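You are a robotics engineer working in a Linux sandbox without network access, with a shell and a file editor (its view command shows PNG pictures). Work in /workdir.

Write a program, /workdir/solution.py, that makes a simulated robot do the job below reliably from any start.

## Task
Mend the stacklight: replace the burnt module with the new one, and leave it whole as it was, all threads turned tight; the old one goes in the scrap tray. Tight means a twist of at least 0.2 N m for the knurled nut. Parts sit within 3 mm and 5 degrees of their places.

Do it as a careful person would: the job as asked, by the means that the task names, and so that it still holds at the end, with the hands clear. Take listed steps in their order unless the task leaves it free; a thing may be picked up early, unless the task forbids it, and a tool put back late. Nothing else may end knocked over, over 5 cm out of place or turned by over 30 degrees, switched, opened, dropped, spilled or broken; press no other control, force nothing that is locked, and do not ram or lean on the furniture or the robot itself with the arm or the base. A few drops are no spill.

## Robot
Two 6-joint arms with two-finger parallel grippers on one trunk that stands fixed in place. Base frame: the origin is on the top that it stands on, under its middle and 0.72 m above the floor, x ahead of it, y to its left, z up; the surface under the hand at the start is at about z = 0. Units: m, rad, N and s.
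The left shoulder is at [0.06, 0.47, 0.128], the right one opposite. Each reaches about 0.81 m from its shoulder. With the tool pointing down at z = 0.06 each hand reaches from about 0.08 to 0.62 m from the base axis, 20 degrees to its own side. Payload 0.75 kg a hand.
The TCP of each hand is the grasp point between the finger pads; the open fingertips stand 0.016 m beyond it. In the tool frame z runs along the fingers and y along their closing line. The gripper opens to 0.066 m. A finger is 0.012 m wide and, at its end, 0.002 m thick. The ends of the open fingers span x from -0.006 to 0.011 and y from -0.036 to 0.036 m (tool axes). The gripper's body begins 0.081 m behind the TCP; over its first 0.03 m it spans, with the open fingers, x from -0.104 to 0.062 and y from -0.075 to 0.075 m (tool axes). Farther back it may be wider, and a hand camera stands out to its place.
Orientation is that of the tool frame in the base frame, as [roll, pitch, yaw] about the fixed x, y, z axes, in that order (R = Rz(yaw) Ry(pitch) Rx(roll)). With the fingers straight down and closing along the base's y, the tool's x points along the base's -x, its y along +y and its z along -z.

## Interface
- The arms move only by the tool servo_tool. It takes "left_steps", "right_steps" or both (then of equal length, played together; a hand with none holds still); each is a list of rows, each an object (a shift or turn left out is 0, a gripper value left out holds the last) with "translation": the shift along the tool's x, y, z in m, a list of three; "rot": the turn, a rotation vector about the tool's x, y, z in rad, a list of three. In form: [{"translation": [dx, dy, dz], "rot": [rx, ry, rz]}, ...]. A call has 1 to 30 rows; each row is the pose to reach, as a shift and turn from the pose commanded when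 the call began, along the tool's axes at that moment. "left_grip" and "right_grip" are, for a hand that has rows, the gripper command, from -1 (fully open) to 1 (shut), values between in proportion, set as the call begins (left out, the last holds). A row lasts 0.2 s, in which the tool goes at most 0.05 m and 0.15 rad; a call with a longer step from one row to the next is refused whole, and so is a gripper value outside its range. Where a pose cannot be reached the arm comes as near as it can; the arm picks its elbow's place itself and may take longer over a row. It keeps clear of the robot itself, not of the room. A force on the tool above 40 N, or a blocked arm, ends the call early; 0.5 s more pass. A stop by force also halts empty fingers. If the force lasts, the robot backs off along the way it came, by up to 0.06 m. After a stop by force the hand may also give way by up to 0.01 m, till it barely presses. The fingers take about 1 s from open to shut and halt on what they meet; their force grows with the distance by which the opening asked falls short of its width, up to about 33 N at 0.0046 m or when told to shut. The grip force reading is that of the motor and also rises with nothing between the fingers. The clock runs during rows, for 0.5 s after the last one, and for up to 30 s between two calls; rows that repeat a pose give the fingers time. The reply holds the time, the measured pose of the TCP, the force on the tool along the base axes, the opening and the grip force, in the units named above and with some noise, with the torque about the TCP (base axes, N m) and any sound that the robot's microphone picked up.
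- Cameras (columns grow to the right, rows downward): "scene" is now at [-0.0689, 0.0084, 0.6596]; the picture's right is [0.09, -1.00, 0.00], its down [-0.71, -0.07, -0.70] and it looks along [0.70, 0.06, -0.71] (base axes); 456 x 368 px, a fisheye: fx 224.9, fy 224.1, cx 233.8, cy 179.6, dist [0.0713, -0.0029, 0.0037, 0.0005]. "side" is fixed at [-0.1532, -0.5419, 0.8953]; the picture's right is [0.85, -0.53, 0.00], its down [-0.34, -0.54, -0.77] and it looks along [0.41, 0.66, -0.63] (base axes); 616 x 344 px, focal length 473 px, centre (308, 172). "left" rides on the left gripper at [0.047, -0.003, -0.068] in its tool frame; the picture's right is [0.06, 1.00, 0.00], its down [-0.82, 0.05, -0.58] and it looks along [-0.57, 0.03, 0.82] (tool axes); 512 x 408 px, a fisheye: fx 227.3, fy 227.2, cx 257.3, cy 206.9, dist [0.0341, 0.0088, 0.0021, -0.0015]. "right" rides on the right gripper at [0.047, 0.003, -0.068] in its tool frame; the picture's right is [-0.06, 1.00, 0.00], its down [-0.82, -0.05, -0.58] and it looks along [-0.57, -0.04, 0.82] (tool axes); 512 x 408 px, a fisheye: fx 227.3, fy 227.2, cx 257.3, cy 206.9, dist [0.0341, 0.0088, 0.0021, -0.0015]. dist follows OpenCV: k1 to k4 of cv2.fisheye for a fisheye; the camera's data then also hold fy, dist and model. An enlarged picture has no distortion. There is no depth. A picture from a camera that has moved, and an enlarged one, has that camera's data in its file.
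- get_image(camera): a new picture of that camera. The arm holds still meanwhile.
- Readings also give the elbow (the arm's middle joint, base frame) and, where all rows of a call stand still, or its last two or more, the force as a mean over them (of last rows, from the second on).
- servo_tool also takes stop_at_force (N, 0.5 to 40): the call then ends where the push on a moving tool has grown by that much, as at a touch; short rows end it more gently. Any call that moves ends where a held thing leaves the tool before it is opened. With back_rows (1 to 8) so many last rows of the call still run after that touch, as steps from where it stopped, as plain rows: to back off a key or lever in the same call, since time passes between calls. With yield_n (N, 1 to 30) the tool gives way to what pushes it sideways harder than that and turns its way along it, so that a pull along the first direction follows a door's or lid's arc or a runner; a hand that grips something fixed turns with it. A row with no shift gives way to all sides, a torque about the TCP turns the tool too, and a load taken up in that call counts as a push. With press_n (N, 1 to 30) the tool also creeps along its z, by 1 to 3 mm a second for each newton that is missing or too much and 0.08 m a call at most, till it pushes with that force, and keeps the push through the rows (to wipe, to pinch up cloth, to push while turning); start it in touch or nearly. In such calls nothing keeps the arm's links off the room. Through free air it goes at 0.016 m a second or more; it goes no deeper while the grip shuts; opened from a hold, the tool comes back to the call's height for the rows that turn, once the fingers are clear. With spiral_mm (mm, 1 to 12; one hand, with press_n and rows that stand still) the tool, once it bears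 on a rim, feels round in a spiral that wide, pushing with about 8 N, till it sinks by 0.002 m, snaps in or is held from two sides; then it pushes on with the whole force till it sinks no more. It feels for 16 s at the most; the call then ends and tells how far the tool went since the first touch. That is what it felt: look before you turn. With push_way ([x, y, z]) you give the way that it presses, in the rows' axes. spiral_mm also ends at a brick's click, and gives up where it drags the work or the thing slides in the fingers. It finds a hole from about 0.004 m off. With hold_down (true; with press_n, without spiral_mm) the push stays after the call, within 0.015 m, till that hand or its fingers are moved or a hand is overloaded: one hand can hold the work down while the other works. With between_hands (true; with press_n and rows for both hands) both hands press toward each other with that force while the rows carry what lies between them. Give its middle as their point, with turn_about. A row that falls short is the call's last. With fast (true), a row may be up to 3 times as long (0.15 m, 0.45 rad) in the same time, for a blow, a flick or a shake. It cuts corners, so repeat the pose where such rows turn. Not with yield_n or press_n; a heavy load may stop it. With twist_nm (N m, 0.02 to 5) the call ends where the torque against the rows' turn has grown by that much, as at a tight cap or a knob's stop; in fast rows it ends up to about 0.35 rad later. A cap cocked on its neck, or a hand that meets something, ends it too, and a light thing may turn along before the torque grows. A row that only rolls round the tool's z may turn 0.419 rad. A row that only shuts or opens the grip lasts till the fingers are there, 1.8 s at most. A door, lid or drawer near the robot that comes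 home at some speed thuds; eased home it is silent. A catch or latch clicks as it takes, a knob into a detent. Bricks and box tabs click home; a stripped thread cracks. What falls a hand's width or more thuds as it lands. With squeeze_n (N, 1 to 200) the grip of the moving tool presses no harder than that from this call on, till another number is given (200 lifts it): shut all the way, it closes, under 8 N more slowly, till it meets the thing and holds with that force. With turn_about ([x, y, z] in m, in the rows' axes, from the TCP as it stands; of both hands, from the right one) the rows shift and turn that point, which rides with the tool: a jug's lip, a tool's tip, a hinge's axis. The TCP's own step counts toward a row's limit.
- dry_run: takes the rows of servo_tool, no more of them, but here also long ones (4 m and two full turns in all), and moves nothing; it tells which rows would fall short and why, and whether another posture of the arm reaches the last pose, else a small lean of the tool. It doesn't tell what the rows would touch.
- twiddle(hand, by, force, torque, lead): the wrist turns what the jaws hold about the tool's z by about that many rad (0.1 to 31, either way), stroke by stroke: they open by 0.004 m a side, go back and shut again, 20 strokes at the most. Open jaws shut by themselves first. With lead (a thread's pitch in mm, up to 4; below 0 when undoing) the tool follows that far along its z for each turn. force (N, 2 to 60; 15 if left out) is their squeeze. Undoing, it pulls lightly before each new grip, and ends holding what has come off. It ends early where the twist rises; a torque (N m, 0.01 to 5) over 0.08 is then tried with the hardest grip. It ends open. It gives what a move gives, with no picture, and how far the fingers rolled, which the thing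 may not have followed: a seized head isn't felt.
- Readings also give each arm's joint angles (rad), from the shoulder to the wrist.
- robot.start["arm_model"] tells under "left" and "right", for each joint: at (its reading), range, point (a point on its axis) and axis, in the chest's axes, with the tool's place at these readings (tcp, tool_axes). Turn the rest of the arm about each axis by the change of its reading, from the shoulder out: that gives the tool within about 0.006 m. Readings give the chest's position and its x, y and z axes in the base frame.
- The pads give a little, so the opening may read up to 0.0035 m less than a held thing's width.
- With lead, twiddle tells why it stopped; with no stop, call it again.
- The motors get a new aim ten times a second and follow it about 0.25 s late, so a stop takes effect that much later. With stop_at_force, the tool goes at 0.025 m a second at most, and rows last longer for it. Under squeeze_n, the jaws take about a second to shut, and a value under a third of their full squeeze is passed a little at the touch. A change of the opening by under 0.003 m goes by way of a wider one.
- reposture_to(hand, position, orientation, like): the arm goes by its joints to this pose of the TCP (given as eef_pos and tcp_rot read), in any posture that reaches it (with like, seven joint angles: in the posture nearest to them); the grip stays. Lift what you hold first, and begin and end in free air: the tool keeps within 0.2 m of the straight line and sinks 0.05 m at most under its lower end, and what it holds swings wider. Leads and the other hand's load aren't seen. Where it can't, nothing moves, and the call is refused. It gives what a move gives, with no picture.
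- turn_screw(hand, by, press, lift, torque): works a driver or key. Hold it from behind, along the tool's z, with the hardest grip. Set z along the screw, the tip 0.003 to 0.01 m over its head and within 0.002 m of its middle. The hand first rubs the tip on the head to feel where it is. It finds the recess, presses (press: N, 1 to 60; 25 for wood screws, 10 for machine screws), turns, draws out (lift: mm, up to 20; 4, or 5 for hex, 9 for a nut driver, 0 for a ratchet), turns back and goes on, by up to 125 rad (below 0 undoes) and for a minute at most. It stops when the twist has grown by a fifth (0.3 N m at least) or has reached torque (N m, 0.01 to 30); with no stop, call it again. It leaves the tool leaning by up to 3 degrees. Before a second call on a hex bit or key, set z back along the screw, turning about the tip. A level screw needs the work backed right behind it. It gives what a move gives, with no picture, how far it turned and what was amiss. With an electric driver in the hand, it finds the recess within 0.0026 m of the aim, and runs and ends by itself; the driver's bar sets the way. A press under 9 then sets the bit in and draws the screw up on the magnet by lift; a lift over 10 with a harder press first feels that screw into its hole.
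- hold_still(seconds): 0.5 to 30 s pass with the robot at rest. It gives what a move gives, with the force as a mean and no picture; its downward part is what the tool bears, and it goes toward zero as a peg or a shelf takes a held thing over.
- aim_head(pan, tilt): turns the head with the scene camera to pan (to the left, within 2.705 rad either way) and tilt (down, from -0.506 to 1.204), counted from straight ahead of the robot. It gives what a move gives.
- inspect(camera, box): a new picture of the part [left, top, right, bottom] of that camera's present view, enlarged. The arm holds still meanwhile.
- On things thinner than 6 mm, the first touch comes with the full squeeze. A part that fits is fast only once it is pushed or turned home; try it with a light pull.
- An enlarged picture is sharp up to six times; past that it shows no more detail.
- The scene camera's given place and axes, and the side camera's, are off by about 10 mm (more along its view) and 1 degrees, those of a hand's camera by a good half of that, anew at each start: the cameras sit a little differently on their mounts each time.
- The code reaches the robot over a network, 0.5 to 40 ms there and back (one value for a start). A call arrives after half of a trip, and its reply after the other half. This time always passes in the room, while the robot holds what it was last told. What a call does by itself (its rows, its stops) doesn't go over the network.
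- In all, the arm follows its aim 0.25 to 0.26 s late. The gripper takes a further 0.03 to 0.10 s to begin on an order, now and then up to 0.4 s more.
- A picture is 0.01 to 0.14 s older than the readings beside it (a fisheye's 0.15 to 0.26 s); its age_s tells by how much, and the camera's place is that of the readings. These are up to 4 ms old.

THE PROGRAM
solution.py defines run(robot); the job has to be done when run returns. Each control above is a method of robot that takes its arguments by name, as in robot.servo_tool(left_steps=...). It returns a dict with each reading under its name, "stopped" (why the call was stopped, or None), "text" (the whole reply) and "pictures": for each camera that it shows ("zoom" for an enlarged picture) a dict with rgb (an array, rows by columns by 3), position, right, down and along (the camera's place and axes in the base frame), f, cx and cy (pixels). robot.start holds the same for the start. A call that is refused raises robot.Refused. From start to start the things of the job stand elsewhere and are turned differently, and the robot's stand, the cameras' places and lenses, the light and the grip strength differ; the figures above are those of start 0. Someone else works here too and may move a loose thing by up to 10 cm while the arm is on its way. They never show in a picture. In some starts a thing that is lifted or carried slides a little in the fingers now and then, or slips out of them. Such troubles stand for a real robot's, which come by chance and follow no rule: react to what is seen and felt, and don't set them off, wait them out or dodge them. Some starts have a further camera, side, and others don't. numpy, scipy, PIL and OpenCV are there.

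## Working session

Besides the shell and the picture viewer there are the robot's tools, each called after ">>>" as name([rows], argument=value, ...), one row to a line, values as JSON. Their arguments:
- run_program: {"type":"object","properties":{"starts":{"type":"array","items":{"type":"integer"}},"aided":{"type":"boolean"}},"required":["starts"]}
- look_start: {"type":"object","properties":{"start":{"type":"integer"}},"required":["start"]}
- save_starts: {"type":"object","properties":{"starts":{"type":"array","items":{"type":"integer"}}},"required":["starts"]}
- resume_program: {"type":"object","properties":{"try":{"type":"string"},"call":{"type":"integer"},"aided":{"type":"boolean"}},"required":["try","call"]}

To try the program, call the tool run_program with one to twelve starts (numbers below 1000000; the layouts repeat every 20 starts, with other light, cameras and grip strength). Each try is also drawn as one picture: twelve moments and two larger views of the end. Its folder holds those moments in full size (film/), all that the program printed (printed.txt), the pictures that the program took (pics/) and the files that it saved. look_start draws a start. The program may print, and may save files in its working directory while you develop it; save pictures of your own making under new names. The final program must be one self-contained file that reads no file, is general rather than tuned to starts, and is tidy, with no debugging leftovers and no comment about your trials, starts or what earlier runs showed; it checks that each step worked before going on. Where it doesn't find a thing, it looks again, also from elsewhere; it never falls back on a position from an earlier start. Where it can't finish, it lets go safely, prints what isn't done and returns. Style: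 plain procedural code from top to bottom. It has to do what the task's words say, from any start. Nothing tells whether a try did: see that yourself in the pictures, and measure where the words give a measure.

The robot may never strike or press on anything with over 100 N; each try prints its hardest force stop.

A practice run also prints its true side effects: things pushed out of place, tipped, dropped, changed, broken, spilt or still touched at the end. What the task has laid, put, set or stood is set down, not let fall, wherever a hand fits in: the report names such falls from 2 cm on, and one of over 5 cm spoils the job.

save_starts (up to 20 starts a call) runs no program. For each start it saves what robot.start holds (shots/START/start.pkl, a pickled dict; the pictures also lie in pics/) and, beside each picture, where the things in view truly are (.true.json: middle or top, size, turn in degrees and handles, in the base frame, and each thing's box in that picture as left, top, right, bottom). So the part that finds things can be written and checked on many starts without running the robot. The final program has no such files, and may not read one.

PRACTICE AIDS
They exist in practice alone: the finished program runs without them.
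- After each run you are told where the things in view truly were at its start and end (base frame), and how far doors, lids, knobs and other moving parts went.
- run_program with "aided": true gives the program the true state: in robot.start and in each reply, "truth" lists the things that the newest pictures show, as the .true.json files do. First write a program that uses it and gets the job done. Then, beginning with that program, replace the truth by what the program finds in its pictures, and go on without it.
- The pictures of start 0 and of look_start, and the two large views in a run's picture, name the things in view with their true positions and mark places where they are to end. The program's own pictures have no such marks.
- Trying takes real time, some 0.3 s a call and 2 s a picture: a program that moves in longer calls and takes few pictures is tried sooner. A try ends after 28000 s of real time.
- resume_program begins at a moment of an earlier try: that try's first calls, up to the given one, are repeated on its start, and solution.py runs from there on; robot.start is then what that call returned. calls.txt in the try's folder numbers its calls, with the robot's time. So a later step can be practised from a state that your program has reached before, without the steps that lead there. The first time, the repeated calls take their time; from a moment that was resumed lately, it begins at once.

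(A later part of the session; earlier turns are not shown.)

View /workdir/dev/m.png

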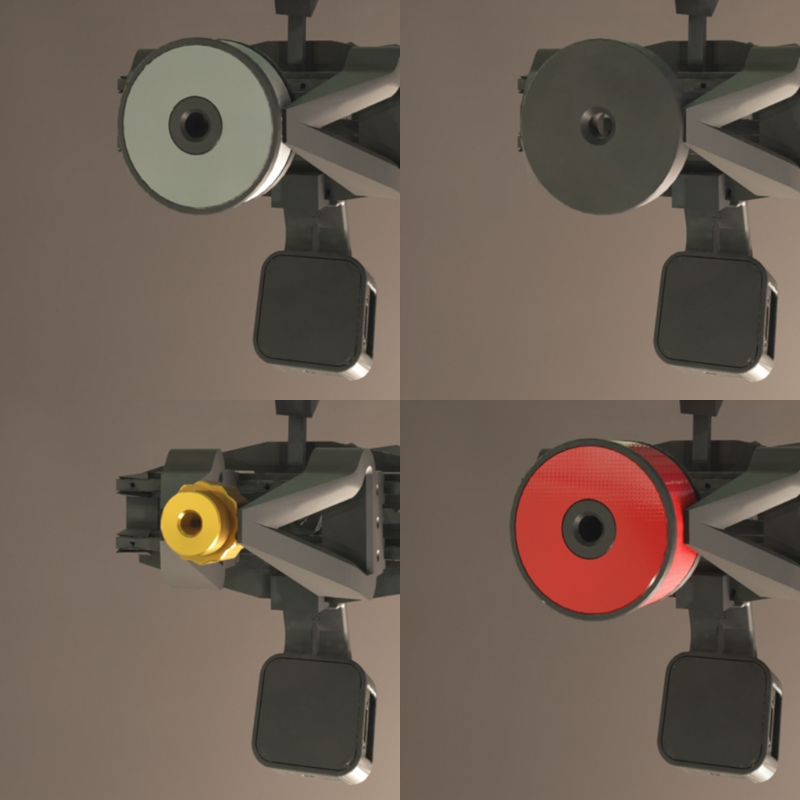

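```bash
cd /workdir && wc -l src.py && sed -n 1,420p src.py
```

```text
1265 src.py
"""Mend the stacklight: strip it down to the burnt module, scrap that, fit the new one and rebuild it.

Units are m, rad, N and s. A pose is a pair (position, axes). A part's pose is that of the middle of its top face.
"""
from types import SimpleNamespace as Record

import cv2
import numpy as np
from scipy.ndimage import maximum_filter
from scipy.optimize import least_squares
from scipy.spatial.transform import Rotation

UP = np.array([0.0, 0.0, 1.0])
HANDS = ("left", "right")

# The product. Rings are the circular edges that the cameras fit: (radius, height below the top face).
RADIUS = 0.027
FLANGE = (0.042, 0.003)
ROD_TOP = 0.215
PITCH = 0.001
MODULE_RINGS = [(0.0248, 0), (0.009, 0), (0.0051, 0), (RADIUS, 0), (RADIUS, 0.032)]
PARTS = {
    "nut": dict(top=0.221, height=0.022, radius=0.013, depth=0.014, colour="brass", rings=[(0.0033, 0)]),
    "cover": dict(top=0.199, height=0.011, radius=RADIUS, depth=0.0075, colour="dark",
                  rings=[(RADIUS, 0), (0.0061, 0)]),
    "buzzer": dict(top=0.188, height=0.022, radius=RADIUS, depth=0.016, colour="grey",
                   rings=[(0.0248, 0), (0.009, 0), (0.0051, 0), (RADIUS, 0), (RADIUS, 0.022)]),
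    "red module": dict(top=0.166, height=0.032, radius=RADIUS, depth=0.020, colour="red", rings=MODULE_RINGS),
    "burnt module": dict(top=0.134, height=0.032, radius=RADIUS, depth=0.012, colour="brass", rings=MODULE_RINGS),
    "new module": dict(top=0.134, height=0.032, radius=RADIUS, depth=0.012, colour="yellow", rings=MODULE_RINGS),
    "green module": dict(top=0.102, height=0.032, radius=RADIUS, depth=0.012, colour="green", rings=MODULE_RINGS),
}
TRAY_FLOOR = 0.004
TIGHT = 0.32
FINE_TURN = 0.08
TOUCH = 5.0

# The hand, in its tool frame. Boxes are (x from, x to, |y| from, |y| to, z from, z to).
TIP = 0.016
TIP_X = (-0.0017, 0.0083)
OPENING = 0.0663
HAND_BOXES = np.array([
    (-0.006, 0.011, 0.033, 0.040, 0.004, TIP),
    (-0.015, 0.016, 0.033, 0.052, -0.020, 0.004),
    (-0.035, 0.030, 0.033, 0.075, -0.081, -0.020),
    (0.025, 0.070, -0.025, 0.025, -0.081, -0.058),
    (-0.104, 0.062, -0.075, 0.075, -0.111, -0.081),
    (-0.110, 0.065, -0.085, 0.085, -0.160, -0.111),
])
FOREARM_RADIUS = 0.04

# The top-down map of the bench.
CELL = 0.003
GRID = np.stack(np.meshgrid(np.arange(-0.1, 0.7, CELL), np.arange(-0.6, 0.6, CELL), [0.0], indexing="ij"), -1)[:, :, 0]


class GiveUp(Exception):
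    """The job cannot be finished."""


class Setback(Exception):
    """A step failed in a way that a fresh look and a new attempt may put right."""


# ---------------------------------------------------------------- geometry

def unit(v):
    return v / np.maximum(np.linalg.norm(v, axis=-1, keepdims=True), 1e-12)


def turn(vector):
    return Rotation.from_rotvec(vector).as_matrix()


def turn_vector(axes):
    return Rotation.from_matrix(axes).as_rotvec()


def swing(a, b):
    """The least turn that takes the direction a to the direction b."""
    return turn(unit(np.cross(a, b)) * np.arctan2(np.linalg.norm(np.cross(a, b)), a @ b))


def facing(yaw, lean):
    """Tool axes with the fingers down, their tips leaning out towards the heading yaw."""
    return turn(yaw * UP) @ turn([0, -lean, 0]) @ np.diag([-1.0, 1.0, -1.0])


def heading(v):
    return np.arctan2(v[1], v[0])


def apart(a, b):
    """The level distance between points."""
    return np.linalg.norm((a - b)[..., :2], axis=-1)


def circle(count):
    angles = np.linspace(0, 2 * np.pi, count, endpoint=False)
    return np.c_[np.cos(angles), np.sin(angles), np.zeros(count)]


def between(a, b, shares):
    """Poses on the straight way from pose a to pose b."""
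    whole = turn_vector(b[1] @ a[1].T)
    return [(a[0] + s * (b[0] - a[0]), turn(s * whole) @ a[1]) for s in shares]


def steps_between(a, b, shift, angle):
    """How many steps of at most that shift and angle lead from pose a to pose b."""
    turned = np.linalg.norm(turn_vector(b[1] @ a[1].T))
    return int(np.ceil(max(np.linalg.norm(b[0] - a[0]) / shift, turned / angle, 1)))


# ---------------------------------------------------------------- fitting outlines to a picture

def as_picture(data):
    return Record(rgb=data["rgb"], position=np.array(data["position"], float),
                  axes=np.array([data["right"], data["down"], data["along"]], float).T,
                  focal=np.array([data["f"], data.get("fy", data["f"])]), middle=np.array([data["cx"], data["cy"]]),
                  dist=data["dist"] if data.get("model") == "fisheye" else None,
                  tones=cv2.GaussianBlur(16 * np.sqrt(data["rgb"].astype(np.float32)), (0, 0), 1.0))


def pixels(picture, points):
    """Where points show in a picture, as (column, row) of its array."""
    seen = (points - picture.position) @ picture.axes
    if picture.dist is None:
        scale = 1 / np.maximum(seen[..., 2], 1e-3)
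    else:
        off = np.maximum(np.linalg.norm(seen[..., :2], axis=-1), 1e-9)
        angle = np.minimum(np.arctan2(off, seen[..., 2]), 1.6)
        scale = angle * (1 + sum(k * angle ** (2 * i + 2) for i, k in enumerate(picture.dist))) / off
    return picture.middle - 0.5 + picture.focal * seen[..., :2] * scale[..., None]


def sample(image, where):
    where = where.astype(np.float32)
    return cv2.remap(image, where[..., 0], where[..., 1], cv2.INTER_LINEAR)


def in_view(picture, where):
    return np.all((where > 3) & (where < np.array(picture.rgb.shape[1::-1]) - 4), axis=-1)


def edge_lines(picture, points, tangents):
    """The pixels of points on an outline, and the outline's normals there."""
    where = pixels(picture, points)
    along = unit(pixels(picture, points + 1e-4 * tangents) - where)
    return where, np.c_[along[:, 1], -along[:, 0]]


def finger_outline():
    """Points and tangents on the edges of the open fingertips, in the tool frame."""
    points, tangents = [], []
    for side in (-1, 1):
        far, near = (np.array([x, side * OPENING / 2, TIP]) for x in TIP_X)
        for corner, way, length in ((far, [1, 0, 0], 0.008), (far, [-0.37, 0.104 * side, -1], 0.02),
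                                    (near + [0, 0.0018 * side, 0], [0.19, 0.46 * side, -1], 0.02)):
            points.append(corner + np.outer(np.linspace(0.002, length, 14), way))
            tangents.append(np.tile(way, (14, 1)))
    return np.vstack(points), np.vstack(tangents)


def ring_outline(rings, eye):
    """Points and tangents on those arcs of a round part's rings that show clearly from eye, in the part's frame."""
    points, tangents = [], []
    for radius, below in rings:
        out = circle(int(72 * np.sqrt(radius / RADIUS)))
        ring = radius * out - below * UP
        sight = eye - ring
        if below > 0:
            level = sight[:, :2]
            share = np.clip(-(ring[:, :2] * level).sum(1) / (level ** 2).sum(1), 0.002, below / (eye[2] + below))
            clear = np.linalg.norm(ring[:, :2] + share[:, None] * level, axis=1) > min(radius, RADIUS + 0.001) + 2e-5
        else:
            clear = (radius < RADIUS) | ((sight * out).sum(1) < 0)
        points.append(ring[clear])
        tangents.append(np.cross(UP, out[clear]))
    return np.vstack(points), np.vstack(tangents)


def knurl_outline(eye):
    """Points and tangents on the nut's twelve-pointed top edge and on the near side of its knurl's lower edge."""
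    corners = circle(24) * np.tile([0.013, 0.012], 12)[:, None]
    sides = np.roll(corners, -1, axis=0) - corners
    points = np.vstack([corners + share * sides for share in (0.25, 0.5, 0.75)])
    tangents = np.tile(unit(sides), (3, 1))
    near = unit(points) @ unit(eye * [1, 1, 0]) > 0.7
    return np.vstack([points, points[near] - 0.014 * UP]), np.vstack([tangents, tangents[near]])


def part_outline(part, eye):
    pieces = [ring_outline(part.rings, eye)]
    if part.name == "nut":
        pieces.append(knurl_outline(eye))
    return tuple(np.vstack(piece) for piece in zip(*pieces))


def best_shifts(picture, points, tangents, span, step):
    """The few shifts within span that lay an outline best on the picture's edges, each with its score."""
    down, right = np.gradient(picture.tones, axis=(0, 1))
    xx, yy, xy = (right * right).sum(2), (down * down).sum(2), (right * down).sum(2)
    strength = np.sqrt(xx + yy) + 1e-3
    field = np.dstack([xx - yy, 2 * xy]) / (strength * (strength + 5))[..., None]
    blur = 0.6 * step * picture.focal[0] / np.linalg.norm(points.mean(0) - picture.position)
    field = cv2.GaussianBlur(field, (0, 0), max(blur, 0.7))
    ticks = [d * np.arange(-np.ceil(s / d), np.ceil(s / d) + 1) for s, d in zip(span, (step, step, 1.5 * step))]
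    shifts = np.stack(np.meshgrid(*ticks, indexing="ij"), -1)
    nx, ny = edge_lines(picture, points, tangents)[1].T
    wanted = np.c_[nx * nx - ny * ny, 2 * nx * ny]
    score = np.array([(sample(field, pixels(picture, layer.reshape(-1, 1, 3) + points)) * wanted).sum((1, 2))
                      for layer in shifts]).reshape(shifts.shape[:3])
    peaks = score == maximum_filter(score, 3)
    return sorted(zip(score[peaks], shifts[peaks]), key=lambda peak: -peak[0])[:4]


def snap_to_edges(picture, outline, pose, tilt):
    """Refines a pose, which may tilt by about that much. Gives it and the share of the outline that lies on edges."""
    centre, axes = pose
    for reach in (7, 4, 2.5, 2):
        points, tangents = outline((picture.position - centre) @ axes)
        where, normals = edge_lines(picture, centre + points @ axes.T, tangents @ axes.T)
        shown = in_view(picture, where)
        if shown.sum() < 20:
            return (centre, axes), 0.0
        points, where, normals = points[shown], where[shown], normals[shown]
        offsets = np.arange(-reach - 1.5, reach + 1.6, 0.5)
        profile = sample(picture.tones, where[:, None] + offsets[:, None] * normals[:, None])
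        slope = np.linalg.norm(profile[:, 4:] - profile[:, :-4], axis=2) / 2
        before, at, after, offsets = slope[:, :-2], slope[:, 1:-1], slope[:, 2:], offsets[3:-3]
        crests = (at >= before) & (at >= after)
        best = np.argmax(crests * np.sqrt(np.minimum(at, 12)) * np.exp(-(offsets / reach) ** 2), axis=1)
        before, at, after = (values[np.arange(len(best)), best] for values in (before, at, after))
        fine = 0.25 * np.clip((before - after) / np.minimum(before - 2 * at + after, -1e-6), -1, 1)
        edges = where + (offsets[best] + fine)[:, None] * normals
        weight = np.clip((at - 1) / 3, 0, 1) * crests.any(1)

        def misses(change):
            moved = centre + change[:3] + points @ (turn(change[3:]) @ axes).T
            return ((pixels(picture, moved) - edges) * normals).sum(1)

        def costs(change):
            tilted = turn(change[3:]) @ axes[:, 2] - pose[1][:, 2]
            return np.r_[weight * misses(change), change[:3] / 0.01, change[3:] / 0.1, tilted / tilt]

        change = least_squares(costs, np.zeros(6), loss="cauchy", f_scale=max(0.5, reach / 5),
                               x_scale=[1e-3] * 3 + [1e-2] * 3, max_nfev=12).x
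        support = float(np.sum(weight * (np.abs(misses(change)) < 1.3)) / len(shown))
        centre, axes = centre + change[:3], turn(change[3:]) @ axes
    return (centre, axes), support


def fit_outline(picture, outline, guesses, span, tilt):
    """The pose within span of one of the guesses at which an outline fits the picture best, and how well (0 to 1)."""
    starts, step = [], np.clip(span[0] / 10, 0.001, 0.002)
    for centre, axes in guesses:
        points, tangents = outline((picture.position - centre) @ axes)
        starts += [(score / len(points), (centre + shift, axes))
                   for score, shift in best_shifts(picture, centre + points @ axes.T, tangents @ axes.T, span, step)]
    starts.sort(key=lambda start: -start[0])
    fits = [snap_to_edges(picture, outline, start, tilt) for _, start in starts[:4 + len(guesses) // 2]]
    return max(fits, key=lambda fit: fit[1])


# ---------------------------------------------------------------- reading the bench by its colours

def colour_masks(picture):
    """Masks of the colours that matter, with the light's cast taken from the pale green mat."""
    logs = np.log(cv2.GaussianBlur(picture.rgb.astype(np.float32), (0, 0), 0.7) + 8)
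    tints = np.dstack([logs[..., 0] - logs[..., 1], logs[..., 2] - logs[..., 1], logs.max(2)])
    bench = sample(tints, pixels(picture, GRID[50:170:3, 70:330:3])).reshape(-1, 3)
    pale = bench[(bench[:, 0] < -0.04) & (bench[:, 0] > -0.3) & (bench[:, 1] < 0) & (bench[:, 2] > 4)]
    cast = np.median(pale, axis=0) if len(pale) > 50 else np.array([-0.12, -0.18, 5.05])
    red, blue, light = (tints - cast - [0.16, 0.16, 0]).transpose(2, 0, 1)
    mat = (abs(red + 0.17) < 0.1) & (abs(blue + 0.16) < 0.15) & (light > -1)
    plain = ~mat & (abs(red) < 0.2) & (abs(blue + 0.05) < 0.25)
    masks = dict(mat=mat, white=plain & (light > 0.1), dark=plain & (light < -0.35), grey=plain & (light < 0.3),
                 red=(red > 0.6) & (blue > -0.5), green=(red < -0.45) & (blue < -0.2), blue=(blue > 0.2) & (red < -0.2),
                 yellow=(blue < -0.6) & (abs(red - 0.03) < 0.15) & (light > -0.1),
                 brass=(blue < -0.45) & (red > 0.13) & (red < 0.6) & (light < 0.25))
    return {name: mask.astype(np.float32) for name, mask in masks.items()}


def top_view(picture, mask, height):
    """A mask as a map of the bench, for things that stand that high."""
    return sample(mask, pixels(picture, GRID + height * UP))


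def mean_around(chart, inner, outer):
    """For each cell of a map, its mean over a ring about that cell."""
    ticks = CELL * np.arange(-int(outer / CELL), int(outer / CELL) + 1)
    radii = np.hypot(*np.meshgrid(ticks, ticks))
    kernel = ((radii >= inner) & (radii <= outer)).astype(np.float32)
    return cv2.filter2D(chart, -1, kernel / kernel.sum())


def best_cell(score):
    cell = np.unravel_index(np.argmax(score), score.shape)
    return GRID[cell].copy(), score[cell]


def spot_stacklight(picture):
    """The foot of the column that shows red above green, or None."""
    masks = colour_masks(picture)
    wall = GRID + 0.8 * RADIUS * unit((picture.position - GRID) * [1, 1, 0])
    bands = [mean_around(sample(masks[colour], pixels(picture, wall + height * UP)), 0, 0.018)
             for colour, height in (("red", 0.150), ("green", 0.086))]
    foot, score = best_cell(bands[0] * bands[1])
    return foot if score > 0.08 else None


def spot_tray(picture):
    """The middle of the blue tray's floor, or None where it doesn't show whole."""
    blue = top_view(picture, colour_masks(picture)["blue"], 0.02) > 0.5
    blue = cv2.morphologyEx(blue.astype(np.uint8), cv2.MORPH_OPEN, np.ones((3, 3), np.uint8))
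    for contour in cv2.findContours(blue, cv2.RETR_EXTERNAL, cv2.CHAIN_APPROX_NONE)[0]:
        (column, row), sides, _ = cv2.minAreaRect(contour)
        if min(sides) * CELL > 0.095 and max(sides) * CELL < 0.15 and cv2.contourArea(contour) * CELL ** 2 > 0.008:
            return GRID[0, 0] + [row * CELL, column * CELL, TRAY_FLOOR]
    return None


def leaflet_points(picture):
    """Points on the sloping white boards that stand behind the work."""
    white = top_view(picture, colour_masks(picture)["white"], 0) * (GRID[..., 0] > 0.25)
    white = cv2.morphologyEx((white > 0.5).astype(np.uint8), cv2.MORPH_OPEN, np.ones((5, 5), np.uint8))
    labels = cv2.connectedComponents(white)[1]
    white = np.isin(labels, labels[-12:]) & (labels > 0)
    front = np.where(white.any(0), GRID[white.argmax(0), 0, 0], 1.0)
    front = -maximum_filter(-front, 15)
    return np.array([[x + 0.73 * z, y, z] for x, y in zip(front[::6], GRID[0, ::6, 1])
                     for z in np.arange(0, 0.28, 0.027)])


def hide_stacklight(picture, foot, mask):
    """A mask without what the stacklight covers."""
    column = np.vstack([foot + (RADIUS + 0.006) * circle(16) + z * UP for z in (0.0, 0.23)])
    return cv2.fillConvexPoly(mask.copy(), cv2.convexHull(np.round(pixels(picture, column)).astype(np.int32)), 0)


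def spot_part(job, picture, part):
    """The likeliest places of a loose part, best first."""
    masks = colour_masks(picture)
    own = top_view(picture, hide_stacklight(picture, job.foot, masks[part.colour]), 0.75 * part.height)
    mat = top_view(picture, masks["mat"], 0.75 * part.height)
    ground = np.maximum(mat, top_view(picture, masks["blue"], 0.75 * part.height))
    inner, outer = part.radius + 0.008, part.radius + 0.02
    score = mean_around(own - 0.5 * mat, 0, part.radius) - mean_around(own, inner, outer)
    score[mean_around(ground, inner, outer) < 0.15] = 0
    for other in job.parts.values():
        if other is not part and other.place in ("bench", "tray"):
            score[apart(GRID, other.pose[0]) < other.radius + 0.005] *= 0.3
    score *= np.exp(-(apart(GRID, part.pose[0]) / 0.45) ** 2)
    places = []
    while len(places) < 3:
        place, value = best_cell(score)
        if value < 0.12:
            break
        places.append(place + part.height * UP)
        score[apart(GRID, place) < 0.045] = 0
    return places


# ---------------------------------------------------------------- the arms' reach and their room

def describe_arm(start, hand):
    model = start["arm_model"][hand]
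    shoulder, elbow, wrist, tcp = (np.array(p) for p in (*(model["point"][i] for i in (1, 3, 5)), model["tcp"]))
    position, axes = read_pose(start, hand)
    camera = as_picture(start["pictures"][hand])
    return Record(name=hand, shoulder=shoulder + start["chest position"], upper=np.linalg.norm(elbow - shoulder),
                  fore=np.linalg.norm(wrist - elbow), length=np.linalg.norm(tcp - wrist),
                  bend_limit=model["range"][5][1] - 0.04, roll_limit=model["range"][6][1] - 0.25,
                  home=(shoulder * [1, 1, 0] + [0.24, 0, 0.33], facing(0, 0)), aim=(position, axes), camera=camera,
                  mount=((camera.position - position) @ axes, axes.T @ camera.axes), camera_error=None, held=None)


def posture(arm, pose):
    """The wrist's place, the elbow's place and the wrist's roll for a tool pose, or None where it is out of reach."""
    position, axes = pose
    wrist = position - arm.length * axes[:, 2]
    line = wrist - arm.shoulder
    stretch = np.linalg.norm(line)
    if stretch > arm.upper + arm.fore - 0.012 or apart(wrist, arm.shoulder) < 0.13:
        return None
    along = (stretch ** 2 + arm.upper ** 2 - arm.fore ** 2) / (2 * stretch)
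    rise = unit(np.cross(line, np.cross(UP, line)))
    elbow = arm.shoulder + along * line / stretch + np.sqrt(arm.upper ** 2 - along ** 2) * rise
    forearm = unit(wrist - elbow)
    hinge = unit(np.cross(forearm, axes[:, 2]))
    roll = np.arctan2(-hinge @ axes[:, 0], hinge @ axes[:, 1])
    if not 0.4 < np.arccos(forearm @ axes[:, 2]) < arm.bend_limit or abs(roll) > arm.roll_limit:
        return None
    return Record(wrist=wrist, elbow=elbow, roll=roll)


def tall_things(job):
    """Points on all that an arm could run into: the stacklight as it now stands, the leaflets and the robot's trunk."""
    top = max(part.top for part in job.parts.values() if part.place == "stack" and part.radius == RADIUS)
    points = [job.foot + RADIUS * circle(14) + z * UP for z in np.arange(top, 0.03, -0.015)]
    rod = 0.013 if job.parts["nut"].place == "stack" else 0.003
    points += [job.foot + rod * circle(6) + z * UP for z in np.arange(0.221, top - 0.01, -0.01)]
    points += [0.03 * circle(10) + z * UP for z in np.arange(0, 0.6, 0.03)]
    for arm in job.arms.values():
        points += [arm.shoulder * [1, 1, 0] + 0.09 * circle(20) + z * UP for z in (0.03, 0.08, 0.13)]
    return np.vstack(points + [job.leaflet])


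def room(arm, pose, things):
    """How far the hand, its load and the forearm stay from the nearest of these points; -1 out of reach."""
    joints = posture(arm, pose)
    if joints is None:
        return -1.0
    position, axes = pose
    local = (things - position) @ axes
    local = local[np.linalg.norm(local, axis=1) < 0.3]
    gaps = [0.1]
    if len(local):
        folded = np.c_[local[:, 0], abs(local[:, 1]), local[:, 2]][:, None]
```

```bash
cd /workdir && sed -n 420,860p src.py
```

```text
        folded = np.c_[local[:, 0], abs(local[:, 1]), local[:, 2]][:, None]
        outside = np.maximum(np.maximum(HAND_BOXES[:, ::2] - folded, folded - HAND_BOXES[:, 1::2]), 0)
        gaps.append(np.linalg.norm(outside, axis=2).min())
    if len(local) and arm.held is not None:
        centre, part_axes = arm.held.in_hand
        inside = (local - centre) @ part_axes
        above = np.maximum(np.maximum(inside[:, 2], -arm.held.height - inside[:, 2]), 0)
        gaps.append(np.hypot(np.maximum(np.hypot(inside[:, 0], inside[:, 1]) - arm.held.radius, 0), above).min())
    line = joints.elbow - joints.wrist
    share = np.clip((things - joints.wrist) @ line / (line @ line), -0.05, 1)
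    gaps.append(np.linalg.norm(things - joints.wrist - share[:, None] * line, axis=1).min() - FOREARM_RADIUS)
    return min(gaps)


def plan_route(job, arm, goal):
    """The corners of a short way from the arm's pose to goal that keeps clear of things, or None."""
    things = tall_things(job)
    start = arm.aim
    margin = min(0.022, 0.8 * max(room(arm, goal, things), 0.004), 0.8 * max(room(arm, start, things), 0.004))
    halfway = (start[0] + goal[0]) / 2
    inward = unit((arm.shoulder - halfway) * [1, 1, 0])
    routes = []
    for first in (0, 0.06, 0.12, 0.18, 0.23):
        for last in (0, 0.06, 0.12, 0.18, 0.23):
            a, b = (start[0] + first * UP, start[1]), (goal[0] + last * UP, goal[1])
            routes.append([start, a, b, goal])
            for pull, lean in ((0, 0), (0, 0.3), (0.08, 0), (0.16, 0), (-0.08, 0.3)):
                for height in ((a[0][2] + b[0][2]) / 2, max(a[0][2], b[0][2])):
                    middle = (halfway * [1, 1, 0] + height * UP + pull * inward, facing(heading(-inward), lean))
                    routes.append([start, a, middle, b, goal])
    routes.sort(key=lambda route: 0.03 * len(route) + sum(np.linalg.norm(a[0] - b[0]) for a, b in zip(route, route[1:])))
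    known = {}

    def is_clear(a, b):
        key = b"".join(array.tobytes() for array in (*a, *b))
        if key not in known:
            count = steps_between(a, b, 0.015, 0.1)
            known[key] = all(room(arm, pose, things) >= margin
                             for pose in between(a, b, np.arange(count, 0, -1) / count))
        return known[key]

    for route in routes:
        legs = [(a, b) for a, b in zip(route, route[1:]) if np.linalg.norm(a[0] - b[0]) + abs(a[1] - b[1]).sum() > 0]
        if all(is_clear(a, b) for a, b in legs):
            return [b for _, b in legs]
    return None


# ---------------------------------------------------------------- moving

def read_pose(reading, hand):
    return np.array(reading[hand + "_eef_pos"]), Rotation.from_euler("xyz", reading[hand + "_tcp_rot"]).as_matrix()


def tool_pose(job, arm):
    return read_pose(job.reading, arm.name)


def grip_width(job, arm):
    return job.reading[arm.name + "_grip_width"]


def upthrust(job, arm):
    """The upward force on the tool, with the joints' friction in it."""
    return job.reading[arm.name + "_force"][2]


def play(job, arm, poses, **options):
    """Sends the arm through these poses, one a row. False where the robot stopped short."""
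    for first in range(0, len(poses), 30):
        position, axes = arm.aim
        batch = poses[first:first + 30]
        rows = [{"translation": ((p - position) @ axes).tolist(), "rot": turn_vector(axes.T @ a).tolist()}
                for p, a in batch]
        job.reading = job.robot.servo_tool(**{arm.name + "_steps": rows}, **options)
        arm.aim = tool_pose(job, arm) if job.reading["stopped"] else batch[-1]
        if arm.held is not None and grip_width(job, arm) < 2 * arm.held.radius - 0.008:
            raise Setback(f"the {arm.held.name} left the fingers")
        if job.reading["stopped"]:
            return False
    return True


def glide(job, arm, corners, speed=0.04):
    """Moves through poses in straight lines, easing in and out of each."""
    poses, start = [], arm.aim
    for corner in corners:
        count = steps_between(start, corner, speed / 1.5, 0.09)
        shares = np.arange(1, count + 1) / count
        poses += between(start, corner, shares ** 2 * (3 - 2 * shares))
        start = corner
    if not play(job, arm, poses):
        raise Setback(f"the {arm.name} arm was stopped on its way")


def shift(job, arm, change, speed=0.02):
    glide(job, arm, [(arm.aim[0] + change, arm.aim[1])], speed)


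def close_in(job, arm, goal):
    """A short move to a pose, which makes up for how far the tool now trails its aim."""
    position, axes = tool_pose(job, arm)
    glide(job, arm, [(arm.aim[0] + goal[0] - position, goal[1] @ axes.T @ arm.aim[1])], 0.02)


def travel(job, arm, goal):
    """Takes a hand to a pose in free air, after the other one has made way."""
    for other in job.arms.values():
        if other is not arm and np.linalg.norm(other.aim[0] - other.home[0]) > 0.05:
            follow_route(job, other, other.home)
    follow_route(job, arm, goal)


def follow_route(job, arm, goal):
    route = plan_route(job, arm, goal)
    if route is None:
        raise Setback(f"the {arm.name} arm has no clear way")
    glide(job, arm, route)


def set_fingers(job, arm, width, lift=0.0):
    """Opens the fingers to a width, or shuts them with 0."""
    if width > 0:
        arm.held = None
    command = float(np.clip(1 - width / 0.033, -1, 1))
    play(job, arm, [(arm.aim[0] + lift * UP, arm.aim[1])], **{arm.name + "_grip": command})


def slack(arm):
    """About how far the aim can run ahead of the tool before the joints' friction gives way."""
    return 0.002 + 0.011 * apart(arm.aim[0], arm.shoulder)


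def lower(job, arm, point, goal, axis, step=0.003, steer=0.8):
    """Lowers a point of the tool frame along axis to goal in short steps, steering it on to that line.

    Gives how far the aim has run ahead where something bears the hand first, and 0 where the point got there.
    """
    lead, friction = 0.0, max(upthrust(job, arm), 3.0)
    position, axes = tool_pose(job, arm)
    for _ in range(60):
        off = position + axes @ point - goal
        height = off @ axis
        if height < 0.0006:
            return 0.0
        drop = min(step, max(height, 0.001))
        sideways = np.clip(steer * (height * axis - off), -0.003, 0.003)
        if not play(job, arm, [(arm.aim[0] - drop * axis + sideways, arm.aim[1])]):
            return 1e-4
        position, axes = tool_pose(job, arm)
        sunk = height - (position + axes @ point - goal) @ axis
        lead = max(lead + drop - sunk, 1e-4)
        push = upthrust(job, arm) - friction
        if push > TOUCH or lead > 3 * slack(arm):
            return lead
        if push < TOUCH / 3 and sunk > 0.7 * drop:
            lead = 0.0
    raise Setback(f"the {arm.name} hand does not come down")


# ---------------------------------------------------------------- looking

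def survey(job):
    """A picture of the bench from the head, set right by where the hand found the stacklight."""
    picture = as_picture(job.robot.inspect(camera="scene", box=job.scene_box)["pictures"]["zoom"])
    picture.position += job.scene_error
    return picture


def hand_picture(job, arm, points=None):
    """The hand camera's whole picture, or an enlarged one of these points, once the arm has come to rest."""
    job.reading = job.robot.hold_still(seconds=0.6)
    if points is None:
        picture = as_picture(job.robot.get_image(camera=arm.name)["pictures"][arm.name])
    else:
        position, axes = tool_pose(job, arm)
        arm.camera.position, arm.camera.axes = position + axes @ arm.mount[0], axes @ arm.mount[1]
        where = pixels(arm.camera, points + (0 if arm.camera_error is None else axes @ arm.camera_error))
        half = np.clip(np.ptp(where, axis=0).max() / 2 + 6, 45, 135)
        size = np.array(arm.camera.rgb.shape[1::-1])
        middle = np.clip((where.min(0) + where.max(0)) / 2, half, size - half)
        box = [int(edge) for edge in (*(middle - half), *(middle + half))]
        picture = as_picture(job.robot.inspect(camera=arm.name, box=box)["pictures"]["zoom"])
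    axes = picture.axes @ arm.mount[1].T
    picture.tool = (picture.position - axes @ arm.mount[0], axes)
    if arm.camera_error is not None:
        picture.position -= axes @ arm.camera_error
    return picture


def calibrate_camera(job, arm):
    """Learns how far the hand's camera sits off its given place from where it shows the open fingertips."""
    points, tangents = finger_outline()
    for roll in (0, 0.4, -0.8, 0):
        if roll:
            glide(job, arm, [(arm.aim[0], arm.aim[1] @ turn(roll * UP))])
        position, axes = tool_pose(job, arm)
        picture = hand_picture(job, arm, position + (points * [2, 1.15, 1]) @ axes.T)
        (centre, _), support = fit_outline(picture, lambda eye: (points, tangents), [picture.tool], (0.026,) * 3, 1e-4)
        if support > 0.7:
            arm.camera_error = (centre - picture.tool[0]) @ picture.tool[1]
            return
    raise GiveUp(f"the {arm.name} camera does not show its fingertips")


def face_colour(picture, pose):
    """The name of the colour that a part's top face shows."""
    face, hub = (np.log(8 + np.median(sample(picture.rgb, pixels(picture, pose[0] + points @ pose[1].T)), axis=(0, 1)))
                 for points in (np.multiply.outer(radii, circle(24)) for radii in ([0.013, 0.02], [0.0065, 0.0075])))
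    red, blue = face[0] - face[1], face[2] - face[1]
    if red > 0.8 or red < -0.25:
        return "red" if red > 0 else "green"
    if blue < -0.3:
        return "yellow" if blue < -0.8 else "brass"
    return "grey" if face[1] - hub[1] > 0.17 else "dark"


def look_at(job, arm, part, guesses, span, tilt):
    """Measures a part's pose with the hand's camera, within span (level, up) of a guess. None where it isn't there."""
    centre, axes = guesses[0]
    rim = [centre + ((part.radius + span[0]) * circle(12) - below * UP) @ axes.T + rise * UP
           for rise in (-span[1], span[1]) for below in (0, part.height)]
    picture = hand_picture(job, arm, np.vstack(rim))
    if part.name == "nut":
        guesses = [(centre, axes @ turn(spin * UP)) for centre, axes in guesses for spin in np.radians([0, 7.5, 15, 22.5])]
    pose, support = fit_outline(picture, lambda eye: part_outline(part, eye), guesses, (span[0], span[0], span[1]), tilt)
    if support < 0.5 or (part.name != "nut" and arm.held is None and face_colour(picture, pose) != part.colour):
        return None
    position, axes = picture.tool
    part.in_hand = ((pose[0] - position) @ axes, axes.T @ pose[1])
    return pose


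def look_in_hand(job, arm):
    """Measures anew how the held part sits between the fingers, where it may have slid or swivelled."""
    part = arm.held
    position, axes = tool_pose(job, arm)
    centre, part_axes = part.in_hand
    for span, swivels in (((0.004, 0.005), [0]), ((0.009, 0.012), [0, -0.2, 0.2, -0.4, 0.4, -0.6, 0.6])):
        guesses = [(position + axes @ (pad_point(part) + swivel @ (centre * [1, 0, 1] - pad_point(part))),
                    axes @ swivel @ part_axes) for swivel in (turn([0, angle, 0]) for angle in swivels)]
        if look_at(job, arm, part, guesses, span, 0.03 if len(swivels) == 1 else 0.1):
            return
    raise Setback(f"the {part.name} does not show properly in the hand")


def measure_upright(job, arm):
    """The rod's direction, from the stacklight's flange to its nut."""
    below = PARTS["nut"]["top"] - FLANGE[1]
    for _ in range(3):
        picture = hand_picture(job, arm, job.nut_home - below * UP + (FLANGE[0] + 0.03) * circle(12))
        (centre, axes), support = fit_outline(picture, lambda eye: ring_outline([(FLANGE[0], below)], eye),
                                              [(job.nut_home, np.eye(3))], (0.03, 0.03, 0.002), 1e-3)
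        if support > 0.55:
            return swing(UP, unit(job.nut_home - centre + below * axes[:, 2]))
    raise GiveUp("the hand's camera does not show the stacklight's foot")


def on_rod(job, height):
    """The point of the rod at that height above the bench."""
    return job.nut_home + (height - PARTS["nut"]["top"]) * job.upright[:, 2]


def over_stack(job):
    """The working hand's pose for looking down on the stacklight."""
    return on_rod(job, 0.256), job.work


def look_on_stack(job, part, span=(0.004, 0.004)):
    """Measures a part that ought to be the topmost on the stacklight."""
    return look_at(job, job.worker, part, [(on_rod(job, part.top), job.upright)], span, 0.003)


def choose_worker(job):
    """The arm, heading and least lean with which a hand can work all along the rod."""
    others = tall_things(job)
    others = others[apart(others, job.foot) > 0.04]
    for lean in np.radians([0, 15, 20, 25, 30, 35]):
        for arm in sorted(job.arms.values(), key=lambda arm: apart(arm.shoulder, job.foot)):
            yaw = np.radians(30) * np.round(heading(job.foot - arm.shoulder) / np.radians(30))
            tests = [(job.foot + z * UP, facing(yaw + spin, lean))
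                     for z, spin in ((0.28, 0), (0.13, 0), (0.235, -0.9), (0.235, 0.9))]
            if all(room(arm, pose, others) > 0.01 for pose in tests):
                return arm, yaw, lean
    raise GiveUp("the stacklight is out of reach")


def find_stacklight(job):
    """Finds the stacklight from the head, then measures its rod and its upright with the working hand's camera."""
    for arm in job.arms.values():
        glide(job, arm, [(arm.home[0] * [1, 1, 0] + arm.aim[0][2] * UP, arm.home[1]), arm.home])
    for pan in (0.1, 0.6, -0.5):
        job.robot.aim_head(pan=pan, tilt=1.0)
        picture = as_picture(job.robot.get_image(camera="scene")["pictures"]["scene"])
        job.foot = spot_stacklight(picture)
        if job.foot is not None:
            break
    else:
        raise GiveUp("the stacklight is nowhere to be seen")
    job.leaflet = leaflet_points(picture)
    job.robot.aim_head(pan=float(0.6 * heading(job.foot)), tilt=1.05)
    rows, columns = picture.rgb.shape[:2]
    job.scene_box = [columns // 2 - 150, rows // 2 - 150, columns // 2 + 150, rows // 2 + 150]
    seen_at = spot_stacklight(survey(job))
    seen_at = job.foot if seen_at is None else seen_at

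    arm, job.yaw, job.lean = choose_worker(job)
    job.worker, job.work, job.upright = arm, facing(job.yaw, job.lean), np.eye(3)
    nut = job.parts["nut"]
    job.nut_home = job.foot + nut.top * UP
    travel(job, arm, (on_rod(job, 0.275), job.work))
    calibrate_camera(job, arm)
    for span, height in (((0.04, 0.015), 0.256), ((0.008, 0.008), 0.245), ((0.004, 0.004), None)):
        pose = None
        for _ in range(3):
            pose = pose or look_at(job, arm, nut, [(job.nut_home, job.upright)], span, 0.05 if height == 0.256 else 0.003)
        if pose is None:
            raise GiveUp("the hand's camera does not show the stacklight's nut")
        job.nut_home = pose[0]
        job.upright = measure_upright(job, arm)
        job.work = job.upright @ facing(job.yaw, job.lean)
        if height:
            close_in(job, arm, (on_rod(job, height), job.work))
    job.foot = job.nut_home * [1, 1, 0]
    job.scene_error = job.foot - seen_at
    job.leaflet += job.scene_error
    for part in job.parts.values():
        part.pose, part.grasp = (job.foot, np.eye(3)), (arm, job.lean)


def vantage_pictures(job):
    """Pictures of the bench: from the head, then from the empty working hand turned several ways, then the head again."""
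    yield survey(job)
    arm = job.worker
    for spin in (0, 0.8, -0.8):
        pose = (on_rod(job, 0.27), turn(spin * UP) @ job.work)
        if arm.held is None and posture(arm, pose):
            travel(job, arm, pose)
            yield hand_picture(job, arm)
    travel(job, arm, arm.home)
    yield survey(job)


# ---------------------------------------------------------------- gripping and setting down

def pad_point(part):
    """The point of the tool frame that lies on a gripped part's axis. The nut's axis is the wrist's own."""
    return np.array([0.0 if part.name == "nut" else 0.002, 0.0, TIP - part.depth / 2])


def grip_pose(part, pose, axes):
    """The tool pose with these axes at which the fingertips reach the part's grip depth below its top."""
    centre, upright = pose[0], pose[1][:, 2]
    lowest = min(axes @ (np.array([x, 0, TIP]) - pad_point(part)) @ upright for x in TIP_X)
    return centre - (part.depth + lowest) * upright - axes @ pad_point(part), axes


def above(pose, height):
    return pose[0] + height * UP, pose[1]


def foot_in_hand(part):
    """The middle of a held part's underside, in the tool frame."""
    centre, axes = part.in_hand
    return centre - part.height * axes[:, 2]


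def grip_depth(part):
    """How far the fingertips reach below a held part's top."""
    centre, axes = part.in_hand
    return max((centre - [x, 0, TIP]) @ axes[:, 2] for x in TIP_X)


def holding_pose(part, foot, upright, axes):
    """The tool pose near these axes that has the held part stand along upright with its underside at foot."""
    axes = swing(axes @ part.in_hand[1][:, 2], upright) @ axes
    return foot - axes @ foot_in_hand(part), axes


def reach_around(job, arm, part, axes, tilt):
    """From above a part, brings the open fingers down on both sides of it."""
    close_in(job, arm, above(grip_pose(part, part.pose, axes), part.depth + 0.009))
    pose = look_at(job, arm, part, [part.pose], (0.005, 0.005), tilt)
    if pose is None:
        raise Setback(f"the {part.name} is no longer under the hand")
    part.pose = pose
    goal = grip_pose(part, pose, axes)[0] + axes @ pad_point(part)
    if lower(job, arm, pad_point(part), goal, pose[1][:, 2], 0.004):
        position, now = tool_pose(job, arm)
        if (position + now @ pad_point(part) - goal)[2] > 0.003:
            raise Setback(f"the fingers met something on the way to the {part.name}")


def take_hold(job, arm, part):
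    """Shuts the fingers on the part between them."""
    position, axes = tool_pose(job, arm)
    part.in_hand = ((part.pose[0] - position) @ axes * [1, 0, 1], axes.T @ part.pose[1])
    set_fingers(job, arm, 0)
    if not -0.006 < grip_width(job, arm) - 2 * part.radius < 0.003:
        raise Setback(f"the fingers did not close on the {part.name}")
    arm.held = part


def let_go(job, arm, lead, height):
    """Opens the fingers, takes the push off the arm and rises."""
    set_fingers(job, arm, OPENING, lead)
    shift(job, arm, height * UP)


def bench_upright(job, arm, place):
    """The true upright as this arm reads it over a place: its reading error turns with it about the shoulder."""
    if arm is not job.worker:
        return UP
    return turn((heading(place - arm.shoulder) - heading(job.foot - arm.shoulder)) * UP) @ job.upright[:, 2]


def room_over(job, grasp, place):
    """The room that a grasp (an arm and its hand's lean) has when it comes down on a place of the bench."""
    arm, lean = grasp
    axes, things = facing(heading(place - arm.shoulder), lean), tall_things(job)
    return min(room(arm, (place + z * UP, axes), things) for z in (0.025, 0.12))


def set_down_pose(job, arm, part, place, margin):
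    """A tool pose that stands the held part on place and keeps that far from things, or None."""
    things = tall_things(job)
    for spin in (0, 0.5, -0.5, 1.0, -1.0, 1.6, -1.6, 2.2, -2.2, 2.7, -2.7):
        axes = facing(heading(place - arm.shoulder) + spin, part.lean)
        pose = holding_pose(part, place, bench_upright(job, arm, place), axes)
        if min(room(arm, above(pose, z), things) for z in (0, 0.04, 0.08)) > margin:
            return pose
    return None


def stand_on(job, arm, part, place, pose):
    """From above place, lowers the held part until it stands there, and lets go."""
    look_in_hand(job, arm)
    upright = bench_upright(job, arm, place)
    pose = holding_pose(part, place, upright, pose[1])
    close_in(job, arm, above(pose, 0.018))
    lead = lower(job, arm, foot_in_hand(part), place - 0.02 * UP, upright, steer=0.3)
```

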